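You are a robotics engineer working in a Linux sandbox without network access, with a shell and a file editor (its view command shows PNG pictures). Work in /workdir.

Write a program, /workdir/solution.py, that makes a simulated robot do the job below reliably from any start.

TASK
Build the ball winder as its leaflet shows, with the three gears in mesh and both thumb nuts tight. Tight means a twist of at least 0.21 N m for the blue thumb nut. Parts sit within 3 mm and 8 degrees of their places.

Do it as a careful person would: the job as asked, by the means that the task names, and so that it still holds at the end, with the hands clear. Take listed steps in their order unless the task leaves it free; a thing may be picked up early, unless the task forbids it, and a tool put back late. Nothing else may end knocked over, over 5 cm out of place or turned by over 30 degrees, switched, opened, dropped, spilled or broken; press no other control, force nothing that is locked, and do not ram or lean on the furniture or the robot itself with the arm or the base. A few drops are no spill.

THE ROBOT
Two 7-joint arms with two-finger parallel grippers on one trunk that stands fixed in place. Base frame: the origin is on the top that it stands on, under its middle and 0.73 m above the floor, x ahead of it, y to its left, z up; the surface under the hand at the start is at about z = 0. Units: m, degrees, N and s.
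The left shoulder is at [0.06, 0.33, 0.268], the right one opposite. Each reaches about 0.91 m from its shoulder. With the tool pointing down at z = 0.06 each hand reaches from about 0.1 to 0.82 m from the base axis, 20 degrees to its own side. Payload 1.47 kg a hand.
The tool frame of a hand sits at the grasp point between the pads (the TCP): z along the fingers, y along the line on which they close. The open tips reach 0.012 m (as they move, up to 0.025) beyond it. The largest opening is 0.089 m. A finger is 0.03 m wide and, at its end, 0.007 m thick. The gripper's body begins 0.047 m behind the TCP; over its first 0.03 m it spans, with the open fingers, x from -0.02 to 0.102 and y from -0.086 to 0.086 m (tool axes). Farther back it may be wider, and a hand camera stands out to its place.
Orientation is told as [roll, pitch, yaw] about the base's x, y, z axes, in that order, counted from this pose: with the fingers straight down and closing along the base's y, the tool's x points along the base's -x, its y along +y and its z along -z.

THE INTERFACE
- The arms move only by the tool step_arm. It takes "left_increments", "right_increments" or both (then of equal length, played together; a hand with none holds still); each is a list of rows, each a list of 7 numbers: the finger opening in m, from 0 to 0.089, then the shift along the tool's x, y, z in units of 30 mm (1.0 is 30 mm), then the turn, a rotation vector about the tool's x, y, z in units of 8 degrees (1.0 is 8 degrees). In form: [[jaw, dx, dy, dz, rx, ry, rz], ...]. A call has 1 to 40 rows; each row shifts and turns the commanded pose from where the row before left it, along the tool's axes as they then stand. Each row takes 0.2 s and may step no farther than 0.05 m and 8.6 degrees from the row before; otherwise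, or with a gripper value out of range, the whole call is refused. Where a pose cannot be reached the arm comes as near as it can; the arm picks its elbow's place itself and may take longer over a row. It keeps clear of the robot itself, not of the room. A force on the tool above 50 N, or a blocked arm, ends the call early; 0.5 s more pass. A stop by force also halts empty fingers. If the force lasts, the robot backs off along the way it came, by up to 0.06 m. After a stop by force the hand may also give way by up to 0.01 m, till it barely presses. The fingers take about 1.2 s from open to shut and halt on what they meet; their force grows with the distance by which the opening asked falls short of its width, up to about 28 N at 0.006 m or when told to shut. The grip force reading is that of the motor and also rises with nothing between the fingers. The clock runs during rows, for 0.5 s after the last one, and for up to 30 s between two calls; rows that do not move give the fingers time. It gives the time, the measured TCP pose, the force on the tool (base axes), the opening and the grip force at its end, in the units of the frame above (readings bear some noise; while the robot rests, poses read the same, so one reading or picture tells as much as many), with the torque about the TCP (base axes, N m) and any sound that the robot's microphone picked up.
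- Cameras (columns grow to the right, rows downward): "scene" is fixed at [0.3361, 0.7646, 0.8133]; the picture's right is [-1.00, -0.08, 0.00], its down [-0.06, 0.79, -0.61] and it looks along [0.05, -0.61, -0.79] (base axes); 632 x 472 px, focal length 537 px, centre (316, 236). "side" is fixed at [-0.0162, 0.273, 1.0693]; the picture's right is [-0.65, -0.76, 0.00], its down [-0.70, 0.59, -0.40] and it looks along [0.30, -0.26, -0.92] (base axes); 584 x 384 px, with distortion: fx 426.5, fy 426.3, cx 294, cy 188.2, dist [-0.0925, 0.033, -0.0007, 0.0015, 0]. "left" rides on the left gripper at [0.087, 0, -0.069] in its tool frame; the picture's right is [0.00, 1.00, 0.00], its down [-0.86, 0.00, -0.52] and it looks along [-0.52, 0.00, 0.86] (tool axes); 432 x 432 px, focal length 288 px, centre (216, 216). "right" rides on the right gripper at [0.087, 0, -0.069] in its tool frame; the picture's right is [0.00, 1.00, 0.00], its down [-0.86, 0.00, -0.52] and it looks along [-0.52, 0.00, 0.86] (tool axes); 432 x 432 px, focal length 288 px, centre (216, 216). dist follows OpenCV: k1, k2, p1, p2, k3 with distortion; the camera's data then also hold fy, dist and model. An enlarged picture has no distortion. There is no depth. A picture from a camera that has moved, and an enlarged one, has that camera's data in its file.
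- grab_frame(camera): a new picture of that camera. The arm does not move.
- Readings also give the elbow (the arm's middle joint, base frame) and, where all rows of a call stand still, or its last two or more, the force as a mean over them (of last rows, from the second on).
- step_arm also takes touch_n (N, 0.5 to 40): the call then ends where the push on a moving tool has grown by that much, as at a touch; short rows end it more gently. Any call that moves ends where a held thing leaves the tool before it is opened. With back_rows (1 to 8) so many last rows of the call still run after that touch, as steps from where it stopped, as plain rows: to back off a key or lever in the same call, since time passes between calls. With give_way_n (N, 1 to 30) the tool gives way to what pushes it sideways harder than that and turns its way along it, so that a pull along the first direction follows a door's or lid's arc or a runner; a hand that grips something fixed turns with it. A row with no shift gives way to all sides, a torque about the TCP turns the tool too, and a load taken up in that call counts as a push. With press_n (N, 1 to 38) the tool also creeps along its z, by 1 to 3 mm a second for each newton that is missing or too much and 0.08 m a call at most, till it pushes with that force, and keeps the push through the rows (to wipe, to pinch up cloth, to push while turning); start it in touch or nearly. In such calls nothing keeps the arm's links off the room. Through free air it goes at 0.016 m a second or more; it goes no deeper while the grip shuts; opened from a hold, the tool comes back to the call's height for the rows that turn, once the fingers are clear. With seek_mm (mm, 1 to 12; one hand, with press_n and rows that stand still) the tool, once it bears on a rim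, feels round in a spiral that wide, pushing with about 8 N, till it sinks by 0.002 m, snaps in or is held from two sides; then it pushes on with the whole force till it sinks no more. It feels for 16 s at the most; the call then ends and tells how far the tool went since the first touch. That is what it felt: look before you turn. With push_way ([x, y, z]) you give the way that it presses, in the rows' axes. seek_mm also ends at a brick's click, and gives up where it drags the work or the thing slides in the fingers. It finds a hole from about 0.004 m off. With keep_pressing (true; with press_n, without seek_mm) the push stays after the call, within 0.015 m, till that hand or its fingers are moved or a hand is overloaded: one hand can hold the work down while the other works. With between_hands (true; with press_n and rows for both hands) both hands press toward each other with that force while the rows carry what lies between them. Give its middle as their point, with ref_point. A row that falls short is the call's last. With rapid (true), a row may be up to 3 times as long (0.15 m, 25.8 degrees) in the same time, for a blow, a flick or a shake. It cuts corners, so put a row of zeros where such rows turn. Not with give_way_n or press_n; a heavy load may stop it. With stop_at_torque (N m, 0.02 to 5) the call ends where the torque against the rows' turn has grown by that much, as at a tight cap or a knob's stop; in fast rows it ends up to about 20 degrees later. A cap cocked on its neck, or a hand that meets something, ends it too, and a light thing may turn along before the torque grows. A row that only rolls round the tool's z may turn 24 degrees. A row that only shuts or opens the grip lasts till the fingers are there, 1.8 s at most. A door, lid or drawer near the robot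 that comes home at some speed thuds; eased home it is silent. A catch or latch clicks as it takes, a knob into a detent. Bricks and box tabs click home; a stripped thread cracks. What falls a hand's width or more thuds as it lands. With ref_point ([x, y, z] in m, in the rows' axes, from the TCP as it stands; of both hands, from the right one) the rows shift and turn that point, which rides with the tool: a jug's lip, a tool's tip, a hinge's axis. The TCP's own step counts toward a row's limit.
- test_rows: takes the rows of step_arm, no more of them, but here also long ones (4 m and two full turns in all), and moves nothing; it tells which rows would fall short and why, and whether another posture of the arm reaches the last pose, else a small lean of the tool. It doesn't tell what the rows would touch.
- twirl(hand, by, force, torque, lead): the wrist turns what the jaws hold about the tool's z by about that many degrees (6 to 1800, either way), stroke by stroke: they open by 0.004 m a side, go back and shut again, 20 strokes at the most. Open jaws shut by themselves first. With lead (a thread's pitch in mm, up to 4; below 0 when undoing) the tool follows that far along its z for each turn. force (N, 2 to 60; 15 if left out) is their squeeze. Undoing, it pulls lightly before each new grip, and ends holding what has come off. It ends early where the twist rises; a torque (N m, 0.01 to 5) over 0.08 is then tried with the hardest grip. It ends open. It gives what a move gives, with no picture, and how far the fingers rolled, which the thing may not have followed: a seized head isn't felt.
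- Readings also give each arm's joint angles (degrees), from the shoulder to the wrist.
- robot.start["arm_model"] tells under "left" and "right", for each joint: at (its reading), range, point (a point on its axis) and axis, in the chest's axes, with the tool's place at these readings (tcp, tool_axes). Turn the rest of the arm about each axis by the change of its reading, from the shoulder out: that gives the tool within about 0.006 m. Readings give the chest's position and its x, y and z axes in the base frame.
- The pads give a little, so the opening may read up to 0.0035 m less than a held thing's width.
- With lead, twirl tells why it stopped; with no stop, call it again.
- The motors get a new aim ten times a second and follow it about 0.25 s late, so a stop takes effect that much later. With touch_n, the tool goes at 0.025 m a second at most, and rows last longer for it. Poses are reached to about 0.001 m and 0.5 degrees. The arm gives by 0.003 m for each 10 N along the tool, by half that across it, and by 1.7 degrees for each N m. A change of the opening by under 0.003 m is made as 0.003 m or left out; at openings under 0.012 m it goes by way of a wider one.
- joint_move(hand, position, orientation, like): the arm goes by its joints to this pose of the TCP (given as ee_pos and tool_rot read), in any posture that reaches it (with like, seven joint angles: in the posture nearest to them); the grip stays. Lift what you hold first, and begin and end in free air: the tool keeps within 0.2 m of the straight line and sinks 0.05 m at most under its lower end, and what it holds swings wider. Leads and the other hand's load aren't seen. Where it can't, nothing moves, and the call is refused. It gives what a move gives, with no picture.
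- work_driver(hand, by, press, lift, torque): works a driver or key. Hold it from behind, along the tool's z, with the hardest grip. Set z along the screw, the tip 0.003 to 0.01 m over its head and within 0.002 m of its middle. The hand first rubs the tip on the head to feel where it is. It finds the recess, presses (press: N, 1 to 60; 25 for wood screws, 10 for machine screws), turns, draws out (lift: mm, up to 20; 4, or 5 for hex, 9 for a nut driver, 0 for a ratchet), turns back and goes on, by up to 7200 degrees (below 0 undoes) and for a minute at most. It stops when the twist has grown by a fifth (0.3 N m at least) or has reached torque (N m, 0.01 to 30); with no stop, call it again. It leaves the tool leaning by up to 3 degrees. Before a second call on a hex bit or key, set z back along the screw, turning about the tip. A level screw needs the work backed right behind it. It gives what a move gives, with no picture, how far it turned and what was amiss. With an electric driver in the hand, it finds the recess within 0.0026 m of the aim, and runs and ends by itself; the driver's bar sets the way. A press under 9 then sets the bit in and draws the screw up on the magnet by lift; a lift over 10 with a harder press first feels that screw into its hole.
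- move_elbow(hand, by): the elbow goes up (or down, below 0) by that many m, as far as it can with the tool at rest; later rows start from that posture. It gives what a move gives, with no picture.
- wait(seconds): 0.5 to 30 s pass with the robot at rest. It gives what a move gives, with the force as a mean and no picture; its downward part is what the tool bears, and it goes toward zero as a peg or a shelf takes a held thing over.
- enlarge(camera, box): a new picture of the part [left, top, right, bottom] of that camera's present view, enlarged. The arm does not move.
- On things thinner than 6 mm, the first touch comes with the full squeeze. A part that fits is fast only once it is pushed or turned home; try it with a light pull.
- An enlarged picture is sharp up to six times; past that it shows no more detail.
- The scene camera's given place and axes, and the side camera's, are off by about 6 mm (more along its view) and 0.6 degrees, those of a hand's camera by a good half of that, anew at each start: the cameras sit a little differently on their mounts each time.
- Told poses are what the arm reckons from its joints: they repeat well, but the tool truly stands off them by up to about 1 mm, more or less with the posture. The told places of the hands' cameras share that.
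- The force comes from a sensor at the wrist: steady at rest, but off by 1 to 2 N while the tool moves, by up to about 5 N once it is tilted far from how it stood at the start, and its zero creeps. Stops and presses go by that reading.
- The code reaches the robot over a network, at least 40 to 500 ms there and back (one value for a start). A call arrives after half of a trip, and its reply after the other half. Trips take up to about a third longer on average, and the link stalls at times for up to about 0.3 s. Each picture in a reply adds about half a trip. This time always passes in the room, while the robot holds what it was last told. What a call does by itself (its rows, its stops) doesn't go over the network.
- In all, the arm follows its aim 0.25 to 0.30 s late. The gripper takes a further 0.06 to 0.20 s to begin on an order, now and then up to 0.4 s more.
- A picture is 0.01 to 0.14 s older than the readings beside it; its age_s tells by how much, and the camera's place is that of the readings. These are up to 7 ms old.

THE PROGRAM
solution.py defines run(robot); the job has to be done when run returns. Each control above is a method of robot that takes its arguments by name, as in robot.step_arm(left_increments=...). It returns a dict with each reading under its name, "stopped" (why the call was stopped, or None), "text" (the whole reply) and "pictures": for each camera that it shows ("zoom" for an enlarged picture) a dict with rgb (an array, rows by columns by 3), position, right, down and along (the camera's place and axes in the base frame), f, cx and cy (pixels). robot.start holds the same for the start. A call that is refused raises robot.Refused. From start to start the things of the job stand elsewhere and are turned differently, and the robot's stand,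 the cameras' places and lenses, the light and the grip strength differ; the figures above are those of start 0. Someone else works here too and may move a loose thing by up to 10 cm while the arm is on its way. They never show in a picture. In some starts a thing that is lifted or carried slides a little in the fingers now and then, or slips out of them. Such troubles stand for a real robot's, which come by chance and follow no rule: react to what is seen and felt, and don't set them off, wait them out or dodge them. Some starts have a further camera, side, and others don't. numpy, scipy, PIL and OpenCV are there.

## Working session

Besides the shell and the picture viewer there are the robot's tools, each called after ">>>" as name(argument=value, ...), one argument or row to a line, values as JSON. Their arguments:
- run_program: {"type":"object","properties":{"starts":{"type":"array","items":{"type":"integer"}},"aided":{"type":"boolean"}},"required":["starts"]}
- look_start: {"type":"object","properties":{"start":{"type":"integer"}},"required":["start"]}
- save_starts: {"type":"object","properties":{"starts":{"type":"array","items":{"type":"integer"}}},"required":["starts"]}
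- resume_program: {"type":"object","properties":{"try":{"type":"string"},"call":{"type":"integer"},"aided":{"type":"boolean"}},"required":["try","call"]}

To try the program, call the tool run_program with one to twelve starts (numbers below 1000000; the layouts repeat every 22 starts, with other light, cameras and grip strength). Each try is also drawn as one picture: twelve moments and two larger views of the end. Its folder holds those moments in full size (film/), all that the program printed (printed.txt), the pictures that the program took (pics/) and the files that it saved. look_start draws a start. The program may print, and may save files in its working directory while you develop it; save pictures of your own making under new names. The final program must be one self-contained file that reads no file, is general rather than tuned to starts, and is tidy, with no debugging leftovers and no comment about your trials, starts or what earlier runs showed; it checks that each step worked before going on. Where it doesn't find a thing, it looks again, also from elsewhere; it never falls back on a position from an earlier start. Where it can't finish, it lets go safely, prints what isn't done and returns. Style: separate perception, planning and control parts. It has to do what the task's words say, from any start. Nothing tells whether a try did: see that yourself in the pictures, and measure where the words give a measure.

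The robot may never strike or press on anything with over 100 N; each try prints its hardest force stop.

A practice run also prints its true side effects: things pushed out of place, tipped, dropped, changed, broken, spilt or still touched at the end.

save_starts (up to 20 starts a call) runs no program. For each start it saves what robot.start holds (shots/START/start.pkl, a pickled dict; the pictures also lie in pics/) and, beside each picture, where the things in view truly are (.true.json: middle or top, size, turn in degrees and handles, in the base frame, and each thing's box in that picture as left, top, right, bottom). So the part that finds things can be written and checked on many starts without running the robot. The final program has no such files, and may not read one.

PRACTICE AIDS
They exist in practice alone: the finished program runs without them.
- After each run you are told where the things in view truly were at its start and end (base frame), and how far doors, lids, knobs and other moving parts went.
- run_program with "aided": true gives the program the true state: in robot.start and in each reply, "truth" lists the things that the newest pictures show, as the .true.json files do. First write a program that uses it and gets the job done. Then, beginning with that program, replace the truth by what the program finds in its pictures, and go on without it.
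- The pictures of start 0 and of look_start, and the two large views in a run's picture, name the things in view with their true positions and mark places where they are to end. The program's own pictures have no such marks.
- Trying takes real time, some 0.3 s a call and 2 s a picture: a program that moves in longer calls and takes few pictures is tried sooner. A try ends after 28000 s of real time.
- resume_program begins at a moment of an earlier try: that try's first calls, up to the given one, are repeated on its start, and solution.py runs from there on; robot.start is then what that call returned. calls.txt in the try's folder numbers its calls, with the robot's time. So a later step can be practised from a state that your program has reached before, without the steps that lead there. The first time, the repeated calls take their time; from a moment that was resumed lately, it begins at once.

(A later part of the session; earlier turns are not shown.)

```bash
cd /workdir; cat dev/src/74_handle.py dev/src/80_job.py
```

```text
THREAD_PITCH = 1.25     # mm
TIGHT = 0.3             # N m; well over the 0.21 that is asked for


def paces(*stretches):
    """Row lengths for stretches of (length, longest row), at most 40 in all."""
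    steps = []
    for length, pace in stretches:
        if length > 0.05 * MM:
            count = int(np.ceil(length / pace))
            steps += [length / count] * count
    return steps[:40]


def take(hand, transfer):
    """From the high pose of a transfer: close in on its part, grip it and lift it."""
    part, visit = transfer.part, transfer.pick
    kind, planned = part.kind, part.pose @ transfer.in_part
    hand.barred.append(planned)
    hand.glide(visit.near)
    if not remeasure(hand, part, part.views + [hand.close_up(part.outline)]):
        hand.barred.pop()
        part.views, part.doubtful = [], True
        raise Trouble(f"the {kind.name} does not lie as it did")
    contact = part.pose @ transfer.in_part
    near = contact @ inverse(visit.contact) @ visit.near
    hand.glide(near)
    way = (contact - hand.aim)[:3, 3]
    hand.feel(way, paces((np.linalg.norm(way), 4 * MM)), 6)
    arrived = hand.miss(contact) < 2.5 * MM
    if arrived:
        hand.set_jaw(SHUT)
    note('gripped', kind.name, arrived, 'opening %.1f of %.1f' % (hand.opening / MM, transfer.width / MM), fmt(inverse(hand.tool) @ part.pose), 'F', hand.force)  #DBG
    if not (arrived and -4.5 * MM < hand.opening - transfer.width < 2 * MM):
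        hand.set_jaw(transfer.width + JAW_PLAY)
        hand.glide(near)
        part.views, part.doubtful = [], True
        raise Trouble(f"the fingers did not close on the {kind.name}")
    hand.barred.pop()
    if part.outline[:, 2].min() > hand.bench.ground(part.middle) + 5 * MM and kind is WASHER:
        hand.bench.perches.append(slab((-9, 9), (-9, 9), (-8, 0)).at(part.pose))
    part.state, part.views = "held", []
    hand.load = Load(part, centred(inverse(hand.tool) @ part.pose), transfer.width)
    hand.glide(shifted(hand.aim, 30 * MM * EZ), 0.06)
    measure_load(hand)
    hand.rise()


def carry_to(hand, seat):
    """Bring the load to a little way above a seat.  Returns the pose that it is to have there."""
    visit = hand.load.visit(hand.space(), seat)
    if visit is None:
        raise Trouble(f"there is no way to set the {hand.load.part.kind.name} down as it is held")
    hand.barred.append(visit.contact)
    hand.travel(visit.posture)
    hand.glide(visit.near)
    hand.barred.pop()
    return visit.part_pose


def aim_at(hand, step, pose):
    """Where the load has to go, as the hand's camera sees it from here, given about where that is."""
    bench, kind = hand.bench, step.kind
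    motion = sight_base(hand, pose[:3, 3])
    mate, near = step.mate(bench), hand.aim
    if mate:
        aside = near @ make_pose([-kind.shape.high[0] * bool(step.host), 0, 0])
        if hand.space().obstacles.clearance(hand.cloud, between([near, aside])) > 3 * MM:
            hand.glide(aside)
        seen = sight_mate(hand, mate, motion)
        motion = seen if step.host else motion
        pose = nearest(step.seat(bench).poses, pose)
        hand.glide(near)
    if not measure_load(hand):
        raise Trouble(f"the camera does not show how the {kind.name} is held")
    goal = motion @ pose
    if not kind.period:
        goal = make_pose(goal[:3, 3], swing(hand.held[:3, 2], goal[:3, 2]) @ hand.held[:3, :3])
    return goal


def height_over(hand, goal):
    return float((hand.held - goal)[:3, 3] @ goal[:3, 2])


def slide_on(hand, goal, entry, home, seek):
    """Set the load on its pin or into its hole and slide it down.  Returns whether it got to a height."""
    axis, part = goal[:3, 2], hand.load.part
    hand.glide(shifted(goal, (entry + 3 * MM) * axis) @ inverse(hand.load.in_hand), 0.04)
    note('lined up', fmt(inverse(goal) @ hand.held), 'F', hand.force)  #DBG
    rest = hand.force  #DBG
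    beyond_seat = 0 if part.kind is WASHER else 2 * MM
    hand.feel(-axis, paces((6 * MM, MM), (entry - 7 * MM, 3 * MM), (4 * MM + beyond_seat, MM)), 6)
    note('slid', fmt(inverse(goal) @ hand.held), 'dF', hand.force - rest, (hand.rig.readings['stopped'] or '')[:18])  #DBG
    if height_over(hand, goal) > home:
        hand.press(-axis, 8, seek_mm=seek)
        note('sought', fmt(inverse(goal) @ hand.held), 'dF', hand.force - rest, (hand.rig.readings['stopped'] or '')[:18])  #DBG
    if height_over(hand, goal) > home and height_over(hand, goal) < entry - 3 * MM:
        hand.press(-axis, 20)
        note('pushed', fmt(inverse(goal) @ hand.held), 'dF', hand.force - rest, (hand.rig.readings['stopped'] or '')[:18])  #DBG
    measure_load(hand)
    note('   left', fmt(inverse(goal) @ hand.held))  #DBG
    return height_over(hand, goal) < home + 0.7 * MM


def draw_off(hand, goal, entry):
    """Lift the load clear of its pin or hole again."""
    hand.glide(shifted(hand.aim, max(0, entry + 12 * MM - height_over(hand, goal)) * goal[:3, 2]), 0.04, 5 * MM)


def let_go(hand, pose, state):
    """Open the fingers, with the part at this pose, and draw them back and up."""
    load, tool = hand.load, hand.aim
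    hand.set_jaw(load.width + JAW_PLAY)
    hand.load, load.part.pose, load.part.state = None, pose, state
    hand.glide(withdrawal(load.part.kind, pose, tool, load.width), 0.06, 4 * MM)
    hand.rise()


def screw_down(hand, goal):
    """Turn a nut that stands on its thread till it is tight.  Returns whether it then sits on its seat."""
    load, axis = hand.load, goal[:3, 2]
    for _ in range(7):
        hand.jaw = load.width + JAW_PLAY
        stopped = hand.move("twirl", None, hand=hand.name, by=900, lead=THREAD_PITCH, torque=TIGHT)
        height = height_over(hand, goal)
        note('twirl', fmt(inverse(goal) @ hand.held), stopped)  #DBG
        if stopped and "torque asked" in stopped:
            return height < 2 * MM
        if stopped and "nothing" in stopped or height < -3 * MM:
            break
        upright = make_pose(goal[:3, 3] + max(height, 0) * axis, swing(hand.held[:3, 2], axis) @ hand.held[:3, :3])
        hand.glide(upright @ inverse(load.in_hand), 0.02)
    return False


def set_in(hand, step):
    """Carry the load to its seat, fit it there and let go."""
    part, kind = hand.load.part, step.kind
    for seek in (2, 3, 4):
        seat = step.seat(hand.bench)
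        pose = carry_to(hand, seat)
        goal = aim_at(hand, step, pose)
        if slide_on(hand, goal, seat.entry, step.home * MM, seek):
            done = kind is not NUT or screw_down(hand, goal)
            pose = nearest(step.seat(hand.bench).poses, goal)
            let_go(hand, shifted(pose, -step.fall * MM * seat.axis), "fitted")
            if done and check_seated(hand, part):
                return
            hand.bench.lose(part, part.middle)
            raise Dropped(f"the {kind.name} does not sit right")
        draw_off(hand, goal, seat.entry)
        hand.rise()
    raise Trouble(f"the {kind.name} does not go on")


def set_down(hand, seat):
    """Lay the load down on the ground at a seat."""
    part, pose = hand.load.part, carry_to(hand, seat)
    measure_load(hand)
    hand.glide(shifted(pose, 8 * MM * EZ) @ inverse(hand.load.in_hand), 0.05)
    hand.feel(-EZ, paces((12 * MM, MM)), 3)
    note('set down', part.kind.name, fmt(pose), fmt(hand.held), hand.rig.readings['stopped'])  #DBG
    part.doubtful = True
    let_go(hand, make_pose([*hand.held[:2, 3], pose[2, 3]], pose[:3, :3]), "loose")


# =============================================================================
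# JOB
# =============================================================================

class Job:
    """Works through the leaflet."""
    PATIENCE = 12       # attempts at one step

    def __init__(self, robot):
        self.rig = Rig(robot)
        self.bench, self.hands = self.rig.bench, self.rig.hands

    def free_hand(self, name):
        """The hand of this name, with the other one out of its way."""
        self.hands[name].other.park()
        return self.hands[name]

    def hand_near(self, place):
        return self.free_hand("left" if place[1] > 0 else "right")

    def get_ready(self):
        for hand in self.hands.values():
            hand.park()
        views = []
        for name in HANDS:
            hand = self.free_hand(name)
            views += find_bearings(hand) + survey(hand)
        self.bench.base = hand.optics.base
        self.bench.take_stock(views)
        for kind, s, al in LOG: note('stock', kind.name, '%.2f' % s.score, fmt(s.pose), al)  #DBG
        for kind in self.bench.missing():
            self.search(kind, views)

    # ---- parts that are not where they were

    def outlooks(self, kind):
        """More and more pictures: first round where a part of this kind was last, then all over the bench."""
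        place = self.bench.traces.get(kind)
        if place is not None:
            place = np.append(place[:2], MAT_LEVEL)
            hand = self.hand_near(place)
            yield look_around(hand, place, 0.03, 3, close=False)
            for angle in range(0, 360, 120):
                aside = place + turn(EZ, angle) @ EX * 0.11
                yield look_around(hand, aside, 0.03, 2, close=False)
        for shift in ((0, 0), (-0.06, -0.09), (0.05, 0.09)):
            for name in HANDS:
                yield survey(self.free_hand(name), shift)

    def search(self, kind, views=()):
        """Look for a missing part till it is found.  Returns whether it was."""
        note('search', kind.name)  #DBG
        views, mirages = list(views), []
        for more in itertools.chain([[]], self.outlooks(kind)):
            views += more
            for sighting in self.bench.candidates(kind, views)[:2] if len(views) > 1 else ():
                part = Part(kind, sighting.pose)
                note('   candidate %.2f' % sighting.score, fmt(part.pose))  #DBG
                if sighting.score > 0.15 and all(distance(part.middle, place) > 0.02 for place in mirages):
                    if study(self.hand_near(part.middle), part):
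                        self.bench.parts.append(part)
                        return True
                    mirages.append(part.middle)
        return False

    def still_there(self, hand, part):
        """From above a part, check on it and on its neighbours.  Returns whether the plan for it holds."""
        bench, wide = self.bench, hand.picture()
        gone = [other for other in bench.in_state("loose")
                if distance(other.middle, part.middle) < 0.18 and bench.gone_from(wide, other)]
        if not gone:
            views, doubtful = [hand.close_up(part.outline)], part.doubtful or part.tilt > 2 and not part.views
            before, part.doubtful = part.pose, False
            if not doubtful and remeasure(hand, part, part.views + views):
                part.views = part.views[-3:] + views
                return distance(before[:3, 3], part.pose[:3, 3]) < 5 * MM
            if study(hand, part, views):
                return False
        for other in gone or [part]:
            note('gone', other.kind.name, fmt(other.pose)); show(wide, [other.piece], 'gone')  #DBG
            bench.lose(other, other.middle)
        for other in gone:
            self.search(other.kind)
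        return False

    # ---- one step

    def plan(self, step):
        """The best transfer of a part to the step's seat or, failing that, toward it."""
        bench, seat = self.bench, step.seat(self.bench)
        steepest = 0 if step.kind is NUT else 180
        errands = [Errand({name: hand.space(part) for name, hand in self.hands.items()}, part)
                   for part in bench.of_kind(step.kind, "loose")]
        transfers = [transfer for errand in errands if (transfer := errand.to(seat, steepest))]
        if transfers:
            return min(transfers, key=lambda transfer: transfer.cost), True
        for errand in errands:
            if transfer := errand.by_way_of(free_spots(bench, errand.part), seat, steepest):
                return transfer, False
        for part in (errand.part for errand in errands):
            if not study(self.hand_near(part.middle), part):
                bench.lose(part, part.middle)
        for hand in self.hands.values():
            hand.barred.clear()
        raise Trouble(f"there is no way to take the {step.kind.name}")

    def attempt(self, step):
        """Get on with a step.  Returns whether it is done."""
        if self.bench.in_state("held"):
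            raise Trouble("a hand is not free")
        if not self.bench.of_kind(step.kind, "loose") and not self.search(step.kind):
            raise Impasse(f"the {step.kind.name} is nowhere to be seen")
        transfer, direct = self.plan(step)
        hand = self.free_hand(transfer.hand)
        note('plan', step.title, hand.name, 'direct' if direct else 'STAGED', 'cost %.1f' % transfer.cost, fmt(transfer.in_part))  #DBG
        hand.travel(transfer.pick.posture)
        hand.set_jaw(transfer.width + JAW_PLAY)
        if not self.still_there(hand, transfer.part):
            return False
        take(hand, transfer)
        if direct:
            set_in(hand, step)
        else:
            set_down(hand, transfer.seat)
        return direct

    def lay_aside(self, hand):
        """Put down what a hand holds, in a free spot."""
        load, space = hand.load, hand.space()
        kind, spots = load.part.kind, free_spots(self.bench, load.part, 6)
        tilts = [0] * kind.stands + [kind.lies] * bool(kind.lies)
        seats = ([seat for tilt in tilts for seat in resting_seats(kind, spots[:3], tilt)]
                 + [seat_as_held(kind, spot, load.in_hand, load.width) for spot in spots])
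        seat = next((seat for seat in seats if load.visit(space, seat)), None)
        if seat is None:
            raise Trouble(f"there is no room to put the {kind.name} down")
        set_down(hand, seat)

    def recover(self):
        """Leave both hands empty and up in the air."""
        for hand in self.hands.values():
            for _ in range(3):
                try:
                    hand.rise()
                    if hand.load:
                        self.lay_aside(hand)
                    break
                except Trouble as trouble:
                    note('RECOVER', trouble)  #DBG
                    continue

    def fell_into_place(self, step):
        """After a part was lost over its seat, look whether it is on it.  Returns whether it sits right."""
        bench, kind = self.bench, step.kind
        seat, place = step.seat(bench), bench.traces[kind]
        if distance(place[:2], seat.poses[0][:2, 3]) > 0.06:
            return False
        hand = self.hand_near(place)
        home = shifted(seat.poses[0], -step.fall * MM * seat.axis)
        part = find_on_seat(hand, kind, Seat([home], step.entry * MM, seat.axis))
        if part is None:
            return False
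        bench.parts.append(part)
        if distance(part.pose[:3, 3], home[:3, 3]) < 2.5 * MM and kind is not NUT:
            part.pose, part.state = spun(home, heading((inverse(home) @ part.pose)[:3, 0])), "fitted"
        return part.state == "fitted"

    def carry_out(self, step):
        note('=====', step.title)  #DBG
        last = "it was not got into place"
        for _ in range(self.PATIENCE):
            try:
                if self.attempt(step):
                    return
            except Trouble as trouble:
                note('TROUBLE', trouble)  #DBG
                last = str(trouble)
                self.recover()
                if isinstance(trouble, Dropped) and self.fell_into_place(step):
                    return
        raise Impasse(last)

    def stand_back(self):
        self.recover()
        for hand in self.hands.values():
            try:
                hand.park()
            except Trouble as trouble:
                print(f"The {hand.name} arm is not parked: {trouble}")


def run(robot):
    job, done = Job(robot), 0
    try:
        job.get_ready()
        for step in STEPS:
            job.carry_out(step)
            done += 1
        print("The ball winder is built.")
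    except (Trouble, Impasse) as reason:
        print(f"Stopped: {reason}.  Not done: {', '.join(step.title for step in STEPS[done:])}.")
    job.stand_back()
```

```bash
cd /workdir; cat dev/src/56_grips.py dev/src/58_seats.py
```

```text
SAFE_LEVEL = 0.16       # the hands and their loads travel above this
JAW_PLAY = 10 * MM      # how much wider than a part the fingers stand as they come and go
MOST_LEAN = 66.0        # how far the fingers may lean from straight down at a part
NEVER = float("inf")


def jaw_cloud(opening):
    return hand_cloud(int(round(opening / MM)))


@functools.cache
def part_points(kind):
    return surface_points(kind.shape.solids, 5 * MM)


def loaded_cloud(kind, in_hand, width):
    return Cloud(np.vstack([jaw_cloud(width).fine, apply(in_hand, part_points(kind))]))


def centred(in_hand):
    """A part's pose in the tool's frame, with its axis put midway between the pads."""
    axis = in_hand[:3, 2]
    return make_pose(in_hand[:3, 3] * [1, 0, 1], swing(axis, axis * [1, 0, 1]) @ in_hand[:3, :3])


@dataclass
class Grip:
    """A way to hold a part: the tool's pose in the part's frame, and the turns about z that suit it."""
    tool: np.ndarray
    width: float
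    azimuths: list
    cost: float

    def at(self, azimuth):
        return make_pose(matrix=turn(EZ, azimuth)) @ self.tool


def pad_contact(in_part, hold):
    """How many mm of the part's axis, within a hold, lie between the pads."""
    axis = apply(inverse(in_part), np.outer(np.arange(hold.bottom, hold.top, 0.5), EZ) * MM)
    depth = tip_reach(hold.width * MM) - axis[:, 2]
    return 0.5 * np.sum((np.abs(axis[:, 0]) < 14 * MM) & (depth > 0) & (depth < 39 * MM))


def tool_poses_on(hold, pitch, inset):
    """Tool poses, in the part's frame, that lay the pads across a hold at this pitch to its axis.

    The axis passes the pads' leading corner at the inset or, with none, runs through their middle line.
    """
    if abs(pitch) > 90:
        upended = turned(np.eye(4), turn(EY, 180), (hold.bottom + hold.top) / 2 * MM * EZ)
        return [upended @ tool for tool in tool_poses_on(hold, wrap(pitch + 180), inset)]
    matrix = tool_down(0, pitch)
    corner = np.array([np.sign(-matrix[2, 0]) * 16 * MM, 0, tip_reach((hold.width - 3) * MM)])
    crossing = corner - inset * MM * np.sign(corner) if inset else (corner[2] - 8 * MM) * EZ
    return [make_pose([-matrix[0] @ crossing, 0, lowest * MM - matrix[2] @ corner], matrix)
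            for lowest in np.arange(hold.bottom + 1.5 - 10 * (abs(pitch) > 70), hold.top - 4, 4)]


@functools.cache
def grips_for(kind, pitch):
    """The best few grips on a kind of part with the fingers at this pitch to its axis."""
    own, grips = Obstacles(kind.blocks), []
    for hold, inset in itertools.product(kind.holds, (0, 7, 5, 3.5) if 20 < abs(pitch) < 160 else [0]):
        width, found = hold.width * MM, []
        for tool in tool_poses_on(hold, pitch, inset):
            length = pad_contact(tool, hold)
            cost = min(abs(pitch) / 40, 2) ** 1.5 + 3 * max(0, 1 - length / 18) ** 2 + (inset and 2 / inset)
            grip = Grip(tool, width, [], cost + hold.cost)
            if length >= min(6, 0.6 * (hold.top - hold.bottom)):
                for azimuth in hold.azimuths if kind.period else hold.azimuths[:1]:
                    if min(own.clearance(jaw_cloud(width + play), grip.at(azimuth), 3 * MM)
                           for play in (4 * MM, JAW_PLAY)) > 0.9 * MM:
                        grip.azimuths += [azimuth] if kind.period else hold.azimuths
            found += [grip] * bool(grip.azimuths)
        grips += sorted(found, key=lambda g: g.cost)[:2 if inset else 3]
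    return grips


def grips_between(kind, tilt, new_tilt, steepest=180):
    """The grips that can take a part from one tilt to another, the firmest and most upright first."""
    pitches = [pitch for pitch in range(-165, 181, 15) if abs(pitch) <= steepest
               and max(abs(abs(pitch) - tilt), abs(abs(pitch) - new_tilt)) < MOST_LEAN]
    return sorted((grip for pitch in pitches for grip in grips_for(kind, pitch)), key=lambda g: g.cost)


def between(poses, step=10 * MM):
    """The poses along straight lines through some poses of one orientation."""
    line = [poses[0]]
    for a, b in zip(poses, poses[1:]):
        count = int(distance(a[:3, 3], b[:3, 3]) / step) + 1
        line += [shifted(a, (b - a)[:3, 3] * k / count) for k in range(1, count + 1)]
    return line


def aloft(space, tool, cloud):
    """The pose above this one from which a hand can travel."""
    tool = shifted(tool, max(0, SAFE_LEVEL - apply(tool, cloud.coarse)[:, 2].min()) * EZ)
    for _ in range(8):
        if space.obstacles.clearance(cloud, tool) >= 18 * MM:
            break
        tool = shifted(tool, 15 * MM * EZ)
    return tool


@dataclass
class Visit:
    """How a hand comes down to where it grips or lets go, and how it leaves."""
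    posture: np.ndarray     # at the start of the way in
    high: np.ndarray
    near: np.ndarray
    contact: np.ndarray
    part_pose: np.ndarray


class Site:
    """Where a part is taken up or set down; it may have any of several poses there.

    With the part the hand comes or goes along the lift, and without it along its fingers.
    """

    def __init__(self, space, kind, poses, lift, taking):
        self.space, self.kind, self.poses, self.lift, self.taking = space, kind, poses, lift, taking
        self._costs = {}

    def _cost(self, tool, width):
        key = (width, *np.round(tool[:3, :3].ravel() * 7), *np.round(tool[:3, 3] / (2 * MM)))
        if key not in self._costs:
            self._costs[key] = NEVER
            lean, obstacles = angle_between(tool[:3, 2], -EZ), self.space.obstacles
            if lean < MOST_LEAN and not self.space.bars(tool) and min(obstacles.clearance(jaw_cloud(opening), tool, 2 * MM)
                                 for opening in (width - MM, width + JAW_PLAY)) > 0.9 * MM:
                gap = obstacles.clearance(jaw_cloud(width + JAW_PLAY), shifted(tool, 9 * MM * EZ), 10 * MM)
                self._costs[key] = (min(self.space.postures(tool, step=5)[1], default=NEVER)
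                                    + 3 * (1 - gap / (10 * MM)) ** 2 + (lean / 50) ** 2)
        return self._costs[key]

    def ranked(self, in_part, width):
        costs = [self._cost(pose @ in_part, width) for pose in self.poses]
        return [(costs[i], self.poses[i]) for i in np.argsort(costs) if costs[i] < NEVER]

    def estimate(self, in_part, width):
        return min((cost for cost, _ in self.ranked(in_part, width)), default=NEVER)

    def visit(self, in_part, width):
        """The easiest clear way in and out, or None."""
        visits = (self._visit(pose, in_part, width) for _, pose in self.ranked(in_part, width)[:6])
        return next(filter(None, visits), None)

    def _visit(self, pose, in_part, width):
        space, contact = self.space, pose @ in_part
        empty, loaded = jaw_cloud(width + JAW_PLAY), loaded_cloud(self.kind, inverse(in_part), width)
        withdrawn, lifted = withdrawal(self.kind, pose, contact, width), shifted(contact, self.lift)
        empty_way = [contact, withdrawn, aloft(space, withdrawn, empty)]
        loaded_way = [contact, lifted, aloft(space, lifted, loaded)]
        own = Obstacles([block.at(pose) for block in self.kind.blocks])
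        checks = [(space.obstacles, empty, empty_way), (space.obstacles, jaw_cloud(width), loaded_way[:2]),
                  (space.obstacles, loaded, loaded_way[1:]), (own, empty, empty_way[0 if self.taking else 1:])]
        if any(things.clearance(cloud, between(way), 2 * MM) < 0.8 * MM for things, cloud, way in checks):
            return None
        way_in, way_out = (empty_way, loaded_way) if self.taking else (loaded_way, empty_way)
        for joints in space.postures(contact)[0][:40:4]:
            path = space.follow(joints, between(way_in, 40 * MM)[1:])
            if path is not None and space.follow(joints, between(way_out, 40 * MM)[1:]) is not None:
                return Visit(path[-1], way_in[2], way_in[1], contact, pose)
        return None


def withdrawal(kind, pose, contact, width):
    """The tool drawn back along its fingers till their tips are clear of a part."""
    points = apply(inverse(contact) @ pose, part_points(kind))
    ahead = points[np.abs(points[:, 0]) < 22 * MM, 2].min()
    return contact @ make_pose(-np.clip(tip_reach(width) + 10 * MM - ahead, 20 * MM, 75 * MM) * EZ)


@dataclass
class Seat:
    """Where a part goes: poses that are all as good, and how far above them it meets its pin or hole."""
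    poses: list
    entry: float
    axis: np.ndarray

    @property
    def tilt(self):
        return angle_between(self.poses[0][:3, 2], EZ)

    def site(self, space, kind):
        return Site(space, kind, self.poses, self.axis * (self.entry + 12 * MM), False)


def resting_seat(kind, spot, tilt, toward=0.0):
    """A seat on bare ground, with the part's axis tilted this much toward a heading."""
    poses = []
    for spin in range(0, 360, 90 if tilt and kind.period and not kind.teeth else 15):
        matrix = turn(EZ, toward) @ turn(EY, tilt) @ turn(EZ, spin)
        offset = np.append((matrix @ kind.shape.middle)[:2], (kind.shape.corners @ matrix[2]).min())
        poses.append(make_pose(spot - offset, matrix))
    return Seat(poses, 15 * MM, EZ)


def resting_seats(kind, spots, tilt):
    return [resting_seat(kind, spot, tilt, toward)
            for spot in spots for toward in (range(0, 360, 45) if tilt else [0])]


def seat_as_held(kind, spot, in_hand, width):
    """A seat on bare ground for a part in whatever way it hangs from upright fingers."""
    poses, points = [], loaded_cloud(kind, in_hand, width).fine
    for yaw in range(0, 360, 30):
        tool = tool_down(yaw)
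        poses.append(make_pose(spot + (2 * MM - (points @ tool[2]).min()) * EZ, tool) @ centred(in_hand))
    return Seat(poses, 15 * MM, EZ)


def free_spots(bench, part, count=3):
    """Places on the mat with room to set a part down and take it up again, the best first."""
    grid = np.array(list(itertools.product(np.arange(-0.1, 0.15, 0.02), np.arange(-0.36, 0.37, 0.02), [0])))
    spots = apply(bench.base, grid) * [1, 1, 0] + MAT_LEVEL * EZ
    things = Obstacles(bench.blocks(part)[len(GROUND_BLOCKS):])
    room = np.min([things.distances(spots + height * EZ).min(1) for height in (0.01, 0.05, 0.1)], axis=0)
    merit = (np.minimum(room, 0.05 + part.kind.shape.reach) - 0.08 * np.abs(spots[:, 0] - 0.36)
             - 0.04 * np.linalg.norm(spots - part.middle, axis=1))
    merit[room < part.kind.shape.reach + 8 * MM] = -NEVER
    chosen = []
    while len(chosen) < count and merit.max() > -NEVER:
        chosen.append(spots[merit.argmax()])
        merit[np.linalg.norm(spots - chosen[-1], axis=1) < 0.09] = -NEVER
    return chosen


@dataclass
class Transfer:
    """A part, the hand and grip that take it, and the seat that they take it to."""
    part: Part
    hand: str
    in_part: np.ndarray
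    width: float
    pick: Visit
    seat: Seat
    cost: float


class Errand:
    """Plans the moves of one part from where it lies, given each hand's space."""

    def __init__(self, spaces, part):
        self.spaces, self.part = spaces, part
        self.picks = {hand: Site(space, part.kind, [part.pose], 30 * MM * EZ, True) for hand, space in spaces.items()}

    def to(self, seat, steepest=180):
        """The best transfer straight to a seat, or None."""
        kind, best = self.part.kind, None
        places = {hand: seat.site(space, kind) for hand, space in self.spaces.items()}
        for grip in grips_between(kind, self.part.tilt, seat.tilt, steepest):
            if best and best.cost < grip.cost + 3:
                break
            options = []
            for (hand, pick), azimuth in itertools.product(self.picks.items(), grip.azimuths):
                cost = pick.estimate(grip.at(azimuth), grip.width)
                if cost < NEVER:
                    cost += grip.cost + places[hand].estimate(grip.at(azimuth), grip.width)
                    options.append((cost, hand, azimuth))
            for cost, hand, azimuth in sorted(options)[:5]:
                if cost >= (best.cost if best else NEVER):
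                    break
                visit = self.picks[hand].visit(grip.at(azimuth), grip.width)
                if visit and places[hand].visit(grip.at(azimuth), grip.width):
                    best = Transfer(self.part, hand, grip.at(azimuth), grip.width, visit, seat, cost)
        return best

    def to_stand(self, spots):
        """A transfer that stands the part upright at one of the spots, or None."""
        seats = resting_seats(self.part.kind, spots, 0) if self.part.kind.stands else []
        return next(filter(None, map(self.to, seats)), None)

    def by_way_of(self, spots, seat, steepest):
        """The first transfer of a way to a seat that leads over one of the spots, or None."""
        kind, transfer = self.part.kind, self.to_stand(spots)
        for rest in resting_seats(kind, spots, kind.lies) if kind.lies and not transfer else ():
            transfer = self.to(rest)
            if transfer:
                onward = Errand(self.spaces, Part(kind, rest.poses[0]))
                if onward.to(seat, steepest) or onward.to_stand(spots):
                    return transfer
                transfer = None
        return transfer


def camera_over(target, reach, yaw, tilt):
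    """The tool's pose with its camera this far from a target, tilted this much from straight down."""
    matrix = tool_down(yaw, 31.2 - tilt)
    camera = make_pose(matrix=matrix) @ CAMERA_IN_TOOL
    return make_pose(target - reach * camera[:3, 2] - camera[:3, 3], matrix)


def viewpoints(space, joints, cloud, target, size, seen_from=()):
    """Postures at travelling height that show a target well from a new side, the best first."""
    options = []
    for tilt, yaw in itertools.product((15, 32, 48), range(-180, 180, 30)):
        tools = (camera_over(target, reach, yaw, tilt) for reach in np.arange(0.18, 0.5, 0.015))
        tool = next((t for t in tools if apply(t, cloud.coarse)[:, 2].min() > SAFE_LEVEL), None)
        if tool is not None and space.obstacles.clearance(cloud, tool) > 15 * MM:
            postures, costs = space.postures(tool, joints, step=5)
            if len(postures):
                eye = (tool @ CAMERA_IN_TOOL)[:3, 3]
                hidden = max(0, -space.sight_gap(postures[0], eye, target, size)) / (3 * MM)
                alike = sum(max(0, 55 - angle_between(eye - target, other - target)) / 10 for other in seen_from)
                options.append((costs[0] + abs(tilt - 36) / 20 + hidden + alike, postures[0]))
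    return [posture for _, posture in sorted(options, key=lambda option: option[0])]


def on_base(x, y, z, spin=0.0):
    return make_pose(np.array([x, y, z]) * MM, turn(EZ, spin))


def look_alikes(kind, pose):
    """The pose with every turn about its axis that looks the same."""
    return [spun(pose, a) for a in np.arange(0, 359, kind.period or 15)]


def nearest(poses, pose):
    return min(poses, key=lambda other: np.linalg.norm(other - pose))


def meshing(kind, pose, partner):
    """The pose turned as little as it takes for this gear's gap to face the partner's tooth."""
    toward = heading(pose[:3, 3] - partner.pose[:3, 3])
    phase = (toward - heading(partner.pose[:3, 0])) * partner.kind.teeth / 360
    wanted = toward + 180 - (0.5 - phase) * 360 / kind.teeth
    return spun(pose, wrap(wanted - heading(pose[:3, 0]), 360 / kind.teeth))


@dataclass
class Step:
    """One part of the leaflet: where it sits on the base or, if it has one, on its host."""
    title: str
    kind: Kind
    pose: np.ndarray
    entry: float            # mm above its seat at which it meets its pin or hole
    host: Kind = None
    partner: Kind = None    # the gear that it meshes with
    fall: float = 0.0       # mm above its seat at which it is let go, where the fingers have no room
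    home: float = 1.5       # mm above its seat to which a push must at least bring it

    def mate(self, bench):
        """The fitted part whose turn matters to this one, if there is one."""
        return next(iter(bench.of_kind(self.host or self.partner, "fitted")), None)

    def seat(self, bench):
        pose = (self.mate(bench).pose if self.host else bench.base) @ self.pose
        if self.partner:
            pose = meshing(self.kind, pose, self.mate(bench))
        if self.kind is HEAD:
            pose = min((spun(pose, a) for a in SQUARE), key=lambda p: p[:3, 0] @ bench.base[:3, 1])
        pose = pose @ make_pose(self.fall * MM * EZ)
        return Seat(look_alikes(self.kind, pose), (self.entry - self.fall) * MM, pose[:3, 2])


STEPS = [
    Step("bush on the spool axle", BUSH, on_base(*SPOOL_AXLE[:2], 0), SPOOL_AXLE[2]),
    Step("bush on the idler axle", BUSH, on_base(*IDLER_AXLE[:2], 0), IDLER_AXLE[2]),
    Step("bush on the crank axle", BUSH, on_base(*CRANK_AXLE[:2], 0), CRANK_AXLE[2]),
    Step("crank gear", CRANK_GEAR, on_base(*CRANK_AXLE[:2], 4, -90), 42.4),
    Step("idler gear", IDLER, on_base(*IDLER_AXLE[:2], 4), 42.4, partner=CRANK_GEAR),
    Step("spool gear", SPOOL_GEAR, on_base(*SPOOL_AXLE[:2], 4), 26, partner=IDLER),
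    Step("washer on the idler axle", WASHER, on_base(*IDLER_AXLE[:2], 30), 16.4, fall=2, home=3),
    Step("washer on the crank axle", WASHER, on_base(*CRANK_AXLE[:2], 30), 16.4, fall=2, home=3),
    Step("thumb nut on the idler axle", NUT, on_base(*IDLER_AXLE[:2], 33), 13.4, home=8.5),
    Step("thumb nut on the crank axle", NUT, on_base(*CRANK_AXLE[:2], 33), 13.4, home=8.5),
    Step("crank grip", CRANK_GRIP, PIN_ON_CRANK, 40, host=CRANK_GEAR),
    Step("spool head", HEAD, on_base(0, 0, 16.2), 11.5, host=SPOOL_GEAR),
    Step("spool disc", DISC, PIN_ON_HEAD, 57.7, host=HEAD),
    Step("winding spool", SPOOL, PIN_ON_HEAD @ on_base(0, 0, 19.6), 38.1, host=HEAD),
    Step("inner tension post", POST, on_base(*POST_HOLES[1], -15), 15),
    Step("outer tension post", POST, on_base(*POST_HOLES[0], -15), 15),
    Step("yarn guide", GUIDE, on_base(*GUIDE_HOLE, -15, 90), 15),
]
```

```bash
cd /workdir; cat dev/src/52_clear.py dev/src/54_route.py dev/src/32_bench.py
```

```text
def tip_reach(opening):
    """How far the fingertips reach beyond the TCP; they swing forward as they close."""
    sideways = 0.0355 - (0.0887 - opening) / 2
    return 0.012 + np.sqrt(0.055 ** 2 - sideways ** 2) - 0.042


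def finger_solids(opening):
    """Pad, pad holder and linkage of both fingers, in the tool frame."""
    y, z = opening / 2 / MM, tip_reach(opening) / MM
    linkage = [(y + 3, z - 42), (y + 16, z - 42), (y + 52, z - 66), (y + 44, z - 84), (y + 8, -52)]
    finger = [box((-16, 16), (y, y + 6.5), (z - 40, z)),
              box((-10, 10), (y + 6.5, y + 13.5), (z - 48, z - 8)),
              np.array([(x, *corner) for corner in linkage for x in (-14, 14)]) * MM]
    return finger + [solid * [1, -1, 1] for solid in finger]


HAND_BODY = [
    np.vstack([box((-25, 25), (-52, 52), (-48, -47)), box((-38, 38), (-50, 50), (-153, -152))]),
    lathe((-200, 42), (-153, 42), count=12),
    box((-12, 12), (-53, 53), (-178, -153)),
    box((-57, -30), (-18, 18), (-121, -79)),
    np.array([(x, y, z) for y in (-14, 14)
              for x, z in ((74, -75), (96, -62), (110, -85), (88, -99))]) * MM,
    np.array([(x, y, z) for y in (-6, 6)
              for x, z in ((34, -128), (34, -114), (80, -84), (86, -97))]) * MM]


def surface_points(solids, spacing):
    """Points that cover the faces of convex solids about this densely, corners included."""
    points = []
    for solid in solids:
        for a, b, c in solid[ConvexHull(solid).simplices]:
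            n = int(max(distance(a, b), distance(a, c), distance(b, c)) / (0.6 * spacing)) + 1
            i, j = np.nonzero(np.add.outer(np.arange(n + 1), np.arange(n + 1)) <= n)
            points.append(a + np.outer(i / n, b - a) + np.outer(j / n, c - a))
    corners = [solid for solid in solids if len(solid) <= 16]
    return np.vstack([thinned(np.vstack(points), spacing)] + corners)


def thinned(points, spacing):
    return points[np.unique(np.round(points / spacing).astype(int), axis=0, return_index=True)[1]]


class Cloud:
    """Points on something that moves with the tool: fine for close work, coarse for travel."""
    COARSE = 16 * MM

    def __init__(self, fine):
        self.fine, self.coarse = fine, thinned(fine, self.COARSE)


@functools.cache
def body_points():
    return surface_points(HAND_BODY, 6 * MM)


@functools.cache
def hand_cloud(opening_mm):
    return Cloud(np.vstack([surface_points(finger_solids(opening_mm * MM), 3 * MM), body_points()]))


@functools.cache
def finger_shape(opening_mm):
    palm = box((-27, 27), (-52, 52), (-60, -45))
    return Shape(finger_solids(opening_mm * MM) + [palm], spacing=20 * MM)


@functools.cache
def ball_shape(radius_mm):
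    angles = np.radians([-75, -45, -15, 15, 45, 75])
    profile = zip(1.04 * radius_mm * np.sin(angles), 1.08 * radius_mm * np.cos(angles))
    return Shape([lathe(*profile, count=10)], spacing=50 * MM)


class Obstacles:
    """Boxes, cylinders and balls, for signed distances."""

    def __init__(self, blocks):
        self.blocks = list(blocks)
        to_local = np.array([inverse(b.pose) for b in self.blocks], np.float32)
        self.axes, self.offsets = to_local[:, :3, :3], to_local[:, :3, 3]
        self.halves = np.array([b.half for b in self.blocks], np.float32)
        self.round = np.array([b.round for b in self.blocks])
        self.padding = np.array([b.padding for b in self.blocks], np.float32)

    def distances(self, points, which=slice(None)):
        """Distance from each point (rows) to each block (columns)."""
        axes, is_round = self.axes[which], self.round[which]
        local = points.astype(np.float32) @ axes.reshape(-1, 3).T + self.offsets[which].ravel()
        x, y, z = (np.abs(local[:, i::3]) for i in range(3))
        half = self.halves[which]
        x = np.where(is_round, np.sqrt(x * x + y * y), x) - half[:, 0]
        y = np.where(is_round, -1, y - half[:, 1])
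        z = z - half[:, 2]
        outside = np.sqrt(np.maximum(x, 0) ** 2 + np.maximum(y, 0) ** 2 + np.maximum(z, 0) ** 2)
        return outside + np.minimum(np.maximum(np.maximum(x, y), z), 0) - self.padding[which]

    def clearance(self, cloud, poses, enough=20 * MM):
        """The least gap between the blocks and a cloud at any of the poses, up to enough."""
        poses = np.reshape(poses, (-1, 4, 4))
        centre = cloud.coarse.mean(0)
        size = np.linalg.norm(cloud.coarse - centre, axis=1).max()
        slack = enough + 1.5 * Cloud.COARSE
        near = self.distances(poses[:, :3, :3] @ centre + poses[:, :3, 3]) < size + slack
        least = enough
        for pose, candidates in zip(poses, near):
            which = np.flatnonzero(candidates)
            if len(which):
                which = which[self.distances(apply(pose, cloud.coarse), which).min(0) < slack]
            if len(which):
                least = min(least, self.distances(apply(pose, cloud.fine), which).min())
            if least < 0:
                break
        return float(least)


CENTRE_POLE = ((-250, 70), (-45, 45), (0, 900))


class Space:
    """Where one arm may go, with the other arm standing as it does."""
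    TRAVEL_GAP = 14 * MM
    LINK_GAP = 12 * MM
    MOST_BEND = 159         # of the elbow

    def __init__(self, arm, blocks, other_arm, other_joints, barred=()):
        self.arm, self.barred = arm, barred
        others = [Block(make_pose(centre), (0, 0, 0), False, radius) for centre, radius
                  in zip(other_arm.balls(other_joints)[0], BALL_RADII + 8 * MM)]
        columns = [drum(r, 0, top, *a.shoulder[:2] / MM)
                   for a in (arm, other_arm) for r, top in ((74, 22), (68, 270))]
        self.obstacles = Obstacles([*blocks, slab(*CENTRE_POLE), *others, *columns[2:], *columns[:2]])

    def bars(self, tool):
        """Whether the tool has come to grief at much the same pose."""
        return any(distance(tool[:3, 3], pose[:3, 3]) < 12 * MM
                   and np.linalg.norm(tool[:3, :3] - pose[:3, :3]) < 0.5 for pose in self.barred)

    def link_gaps(self, joints):
        """The least gap of the arm's links to anything, for many postures."""
        balls = self.arm.balls(joints)
        links = BALL_LINKS < 6
        gaps = self.obstacles.distances(balls[:, links].reshape(-1, 3))
        gaps = gaps.reshape(len(balls), links.sum(), -1) - BALL_RADII[links, None]
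        gaps[:, BALL_LINKS[links] < 2, -2:] = 1
        i, j = BALL_PAIRS
        own = np.linalg.norm(balls[:, i] - balls[:, j], axis=2) - BALL_RADII[i] - BALL_RADII[j]
        return np.minimum(gaps.min((1, 2)), own.min(1) + 8 * MM)

    def postures(self, tool, near=None, step=2.0):
        """Clear postures for a tool pose with their costs, the most comfortable first."""
        joints = self.arm.postures(tool, step)
        joints = joints[joints[:, 3] < self.MOST_BEND]
        if len(joints) == 0:
            return joints, np.zeros(0)
        gaps = self.link_gaps(joints)
        joints, gaps = joints[gaps > self.LINK_GAP], gaps[gaps > self.LINK_GAP]
        elbows = self.arm.links(joints)[1]
        cost = (np.maximum(0, 1 - self.arm.slack(joints) / 22) ** 2 * 3
                + np.maximum(0, 1 - gaps / (50 * MM)) ** 2 * 3
                + np.maximum(0, 1 - np.abs(joints[:, 5]) / 25) ** 2
                + np.maximum(0, 1 - joints[:, 3] / 50) ** 2 * 3
                + np.maximum(0, (joints[:, 3] - 146) / 7) ** 2
                + np.maximum(0, (np.abs(joints[:, 4]) - 75) / 35) ** 2
                + np.maximum(0, 0.5 - elbows[:, 2]) * 2
                + (joints[:, 2] / 150) ** 2 + (joints[:, 4] / 150) ** 2)
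        if near is not None:
            cost = cost + np.linalg.norm(joints - near, axis=1) / 150
        order = np.argsort(cost)
        return joints[order], cost[order]

    def follow(self, joints, tools, checked=0):
        """Postures that carry on smoothly from these joints through the poses, or None."""
        path = [joints]
        for tool in tools:
            options = self.arm.postures(tool, step=1.0)
            if len(options) == 0:
                return None
            change = np.linalg.norm(options - path[-1], axis=1)
            if change.min() > 60:
                return None
            path.append(options[change.argmin()])
        path = np.array(path[checked:])
        if self.link_gaps(path).min() < self.LINK_GAP or self.arm.slack(path).min() < 4:
            return None
        return path

    def sight_gap(self, joints, eye, target, size):
        """By how much the view of a thing of this radius misses everything else."""
        shares = np.linspace(0.1, 1 - size / distance(eye, target), 16)
        points = eye + shares[:, None] * (target - eye)
        links = BALL_LINKS < 5
        own = np.linalg.norm(points[:, None] - self.arm.balls(joints)[0, links], axis=2) - BALL_RADII[links]
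        gaps = np.minimum(self.obstacles.distances(points).min(1), own.min(1))
        return float((gaps - size * shares).min())

    def passable(self, start, end, cloud, gap, link_gap):
        count = int(np.abs(end - start).max() / 2.5) + 2
        joints = start + np.linspace(0, 1, count)[:, None] * (end - start)
        return (self.link_gaps(joints).min() >= link_gap
                and self.obstacles.clearance(cloud, self.arm.tools(joints), gap) >= gap)

    def route(self, start, end, cloud, tries=400):
        """Postures to pass through, joint by joint in straight lines, or None."""
        if self.obstacles.clearance(cloud, self.arm.tools(start)) < 0:
            free = self._way_out(start, cloud)
            rest = free is not None and self.route(free, end, cloud, tries)
            return [free] + rest if rest else None
        ends = np.array([start, end])
        gap = min(self.TRAVEL_GAP, 0.8 * self.obstacles.clearance(cloud, self.arm.tools(ends)))
        link_gap = min(self.LINK_GAP, self.link_gaps(ends).min() - 2 * MM)
        if gap < 0:
            return None

        def passable(a, b):
            return self.passable(a, b, cloud, gap, link_gap)

        if passable(start, end):
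            return [end]
        for rise in (0.04, 0.08, 0.13, 0.2):
            raised = [self.follow(q, [shifted(self.arm.tools(q)[0], rise * k * EZ) for k in (0.5, 1)])
                      for q in ends]
            if raised[0] is not None and raised[1] is not None:
                path = [start, raised[0][-1], raised[1][-1], end]
                if all(passable(a, b) for a, b in zip(path, path[1:])):
                    return self._shortened(path, passable)
        path = self._grow_trees(start, end, passable, tries)
        return path and self._shortened(path, passable)

    def _way_out(self, joints, cloud):
        """The nearest posture with some room round the hand, for a hand that starts without."""
        for reach, way in itertools.product((0.02, 0.04, 0.07), (EZ, EY, -EY, EX, -EX)):
            path = self.follow(joints, [shifted(self.arm.tools(joints)[0], reach * way)], checked=1)
            if path is not None and self.obstacles.clearance(cloud, self.arm.tools(path[-1])) > 8 * MM:
                return path[-1]
        return None

    def _grow_trees(self, start, end, passable, tries):
        random = np.random.default_rng(0)
        trees = [[(start, None)], [(end, None)]]

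        def extend(tree, goal, reach):
            node = min(tree, key=lambda n: distance(n[0], goal))
            step = goal - node[0]
            joints = node[0] + step * min(1, reach / max(np.linalg.norm(step), 1e-9))
            if passable(node[0], joints):
                tree.append((joints, node))
                return tree[-1]
            return None

        def branch(node):
            return [] if node is None else [node[0]] + branch(node[1])

        for attempt in range(tries):
            blend = start + random.random() * (end - start)
            goal = blend + random.normal(0, 20 + attempt / 8, 7)
            goal = np.clip(goal, self.arm.limits[:, 0] + 5, self.arm.limits[:, 1] - 5)
            side = attempt % 2
            grown = extend(trees[side], goal, 45)
            met = grown and extend(trees[1 - side], grown[0], 1e6)
            if met:
                path = branch(grown)[::-1] + branch(met)[1:]
                return path[::-1] if side else path
        return None

    @staticmethod
    def _shortened(path, passable):
        short, i = [], 0
        while i < len(path) - 1:
            i = next((j for j in range(len(path) - 1, i + 1, -1) if passable(path[i], path[j])), i + 1)
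            short.append(path[i])
        return short


@dataclass(eq=False)
class Part:
    kind: Kind
    pose: np.ndarray
    state: str = "loose"        # or "held", "fitted"
    views: list = field(default_factory=list)   # close-ups of it as it lies now
    doubtful: bool = False      # whether it may have moved since it was measured

    @property
    def middle(self):
        return apply(self.pose, self.kind.shape.middle)

    @property
    def tilt(self):
        return angle_between(self.pose[:3, 2], EZ)

    @property
    def outline(self):
        return apply(self.pose, self.kind.shape.corners)

    @property
    def blocks(self):
        return [block.at(self.pose, 2 * MM * (self.state == "loose")) for block in self.kind.blocks]

    @property
    def piece(self):
        return self.kind.shape, self.pose


class Bench:
    """What is known of the base and of the parts around it."""

    def __init__(self):
        self.base = None
        self.parts = []
        self.perches = []       # what parts stood on before they were taken
        self.traces = {}        # for each kind that has gone astray, where it was last

    def of_kind(self, kind, state=None):
        return [part for part in self.parts if part.kind is kind and state in (None, part.state)]

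    def in_state(self, state):
        return [part for part in self.parts if part.state == state]

    def others(self, without):
        return [part for part in self.parts if part not in without and part.state != "held"]

    def screens(self, *without):
        return ([(BASE_SHAPE, self.base), (LEAFLET_SHAPE, self.base)]
                + [part.piece for part in self.others(without)])

    def blocks(self, *without):
        if self.base is None:
            return [slab((-1000, 1000), (520 * side, 1500 * side), (0, 2000)) for side in (1, -1)]
        return ([block.at(self.base) for block in GROUND_BLOCKS + ROOM_BLOCKS + BASE_BLOCKS] + self.perches
                + [block for part in self.others(without) for block in part.blocks])

    def ground(self, points):
        """The level on which a thing would lie at each of some points."""
        level = ground_level(self.base, points)
        for gear in (part for part in self.in_state("fitted") if part.kind.teeth):
            over = np.linalg.norm(points[..., :2] - gear.pose[:2, 3], axis=-1) < 2 * MM * gear.kind.teeth
            level = np.where(over, BOARD_LEVEL + 16 * MM, level)
        return level

    def missing(self):
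        return [kind for kind in KINDS if len(self.of_kind(kind)) < kind.count]

    def lose(self, part, place):
        self.parts.remove(part)
        self.traces[part.kind] = place

    def candidates(self, kind, views):
        """Sightings of parts of a kind that are not yet known, the best first."""
        wanted, sightings = kind.count - len(self.of_kind(kind)), []
        places = GroundMap(self.base, *BENCH_AREA, 3 * MM, self.ground).likely_places(kind, views, self.screens())
        for place in itertools.islice(places, wanted + 5):
            screens = self.screens() + [(kind.shape, s.pose) for s in sightings if s.score > FAIR_SCORE]
            near = views_of(place, views)
            if len(near) >= 2:
                found = locate(kind, place, 8 * MM + 0.4 * kind.body.reach, near, screens, self.ground)
                sightings = self._distinct(kind, sightings + [found])
            if sum(s.score > GOOD_SCORE for s in sightings) == wanted:
                break
        return sightings

    def _distinct(self, kind, sightings):
        """The best of some sightings that take up room of their own."""
        taken, kept = [part.middle for part in self.others(())], []
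        for sighting in sorted(sightings, key=lambda s: -s.score):
            middle = apply(sighting.pose, kind.shape.middle)
            if all(distance(middle, other) > min(kind.shape.high[0], 12 * MM) for other in taken):
                taken.append(middle)
                kept.append(sighting)
        return kept

    def take_stock(self, views):
        """Add the parts that the views show."""
        for kind in self.missing():
            sightings = self.candidates(kind, views)
            for sighting in sightings[:kind.count - len(self.of_kind(kind))]:
                LOG.append((kind, sighting, ' '.join('%.2f' % s.score for s in sightings if s.score > 0.1)))  #DBG
                if sighting.score > FAIR_SCORE:
                    self.parts.append(Part(kind, sighting.pose))

    def gone_from(self, view, part):
        """Whether a view shows bare ground where a part was."""
        body = view.mask([(part.kind.body, part.pose)])
        seen = body & view.free(self.screens(part), part.outline[:, 2].min(), 2 * MM)
        if not view.inside(view.project(part.middle), 10) or seen.sum() < max(0.6 * body.sum(), 40):
            return False
        bare = np.max([view.likeness(ground)[seen] for ground in BACKDROPS[-1]], axis=0).mean()
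        return bare > 0.5 and view.likeness(part.kind.colour)[seen].mean() < 0.35
```

>>> resume_program(
  try="022_start0",
  call=533,
)

```text
start 0: the program ran to its end; ended at 965 s after 46 calls; force stops 0; side effects: winder nut is still touched; picture: runs/023_start0/film.png
truly, at the start (base frame, m): flanged brass bush middle [0.232, 0.357, 0.024], turned -105.0 degrees; flanged brass bush middle [0.431, 0.221, 0.024], turned -127.0 degrees; flanged brass bush middle [0.17, -0.012, 0.015], turned -179.0 degrees; large crank gear middle [0.336, 0.287, 0.035], turned 174.0 degrees; white idler gear middle [0.419, 0.481, 0.019], turned -95.0 degrees; black spool gear middle [0.502, 0.204, 0.023], turned 38.0 degrees; steel axle washer middle [0.225, 0.13, 0.019], turned -90.0 degrees; steel axle washer middle [0.225, 0.07, 0.019], turned -90.0 degrees; crank grip middle [0.474, 0.398, 0.037], turned -114.0 degrees; slanted spool head middle [0.193, -0.27, 0.064], turned 132.0 degrees; spool disc middle [0.485, -0.096, 0.019], turned 123.0 degrees; winding spool middle [0.265, -0.374, 0.048], turned 123.0 degrees; wire yarn guide middle [0.335, -0.34, 0.08], turned -90.0 degrees; green tension post middle [0.175, 0.099, 0.026], turned 56.0 degrees; green tension post middle [0.428, -0.244, 0.035], turned 66.0 degrees; blue thumb nut middle [0.504, 0.051, 0.02], turned 95.0 degrees
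truly, at the end (base frame, m): flanged brass bush middle [0.354, 0.028, 0.044], turned -179.0 degrees; flanged brass bush middle [0.355, 0.112, 0.044], turned -112.0 degrees; flanged brass bush middle [0.354, -0.025, 0.044], turned -148.0 degrees; large crank gear middle [0.354, 0.113, 0.059], turned -90.0 degrees; white idler gear middle [0.355, 0.028, 0.045], turned 89.0 degrees; black spool gear middle [0.354, -0.025, 0.047], turned 1.0 degrees; steel axle washer middle [0.355, 0.112, 0.061], turned -9.0 degrees; steel axle washer middle [0.355, 0.028, 0.06], turned -137.0 degrees; crank grip middle [0.474, 0.398, 0.037], turned -114.0 degrees; slanted spool head middle [0.193, -0.27, 0.064], turned 132.0 degrees; spool disc middle [0.485, -0.096, 0.019], turned 123.0 degrees; winding spool middle [0.265, -0.374, 0.048], turned 123.0 degrees; wire yarn guide middle [0.335, -0.34, 0.08], turned -90.0 degrees; green tension post middle [0.175, 0.099, 0.026], turned 56.0 degrees; green tension post middle [0.428, -0.244, 0.035], turned 66.0 degrees; blue thumb nut middle [0.355, 0.028, 0.072], turned 19.0 degrees
gripped 0.0301 [0.08, -0.02, -0.02] [-0.5, 0.6, 90.3]
0 89.9 0.23 0.0301  []
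1 88.8 0.27 0.0301  []
2 87.8 0.32 0.0301  []
3 87.0 0.31 0.0301  []
4 85.9 0.25 0.0301  []
5 85.1 0.29 0.0301  []
6 83.9 0.26 0.0301  []
7 82.8 0.19 0.0301  []
8 81.8 0.22 0.0301  []
9 80.7 0.21 0.0301  []
10 79.9 0.19 0.0301  []
11 79.0 0.2 0.0301  []
12 77.7 0.18 0.0295  []
13 76.6 0.19 0.0295  []
14 75.9 0.14 0.0295  []
15 72.5 0.11 0.0295  []
16 69.4 0.02 0.0291  []
17 67.0 0.19 0.0288  []
18 64.2 0.42 0.0285  []
19 61.1 0.41 0.0288  []
20 58.4 0.4 0.0288  []
21 55.2 0.49 0.0288  []
22 52.4 0.45 0.0291  []
23 49.0 0.34 0.0295  []
24 46.0 0.33 0.0295  []
25 42.9 0.36 0.0301  []
26 40.0 0.31 0.0301  []
27 36.9 0.22 0.0301  []
28 33.6 0.21 0.0301  []
29 30.7 0.18 0.0295  []
30 27.7 0.15 0.0295  []
31 24.7 0.07 0.0291  []
32 21.6 0.26 0.0288  []
33 19.4 0.44 0.0288  []
34 16.3 0.39 0.0288  []
35 13.0 0.4 0.0291  []
36 10.0 0.37 0.0295  []
37 6.9 0.35 0.0295  []
38 3.8 0.32 0.0301  []
39 0.8 0.29 0.0301  []
40 -2.2 0.24 0.0301  []
41 -5.4 0.19 0.0295  []
42 -8.3 0.13 0.0295  []
43 -11.4 0.1 0.0291  []
44 -14.6 0.04 0.0288  []
```

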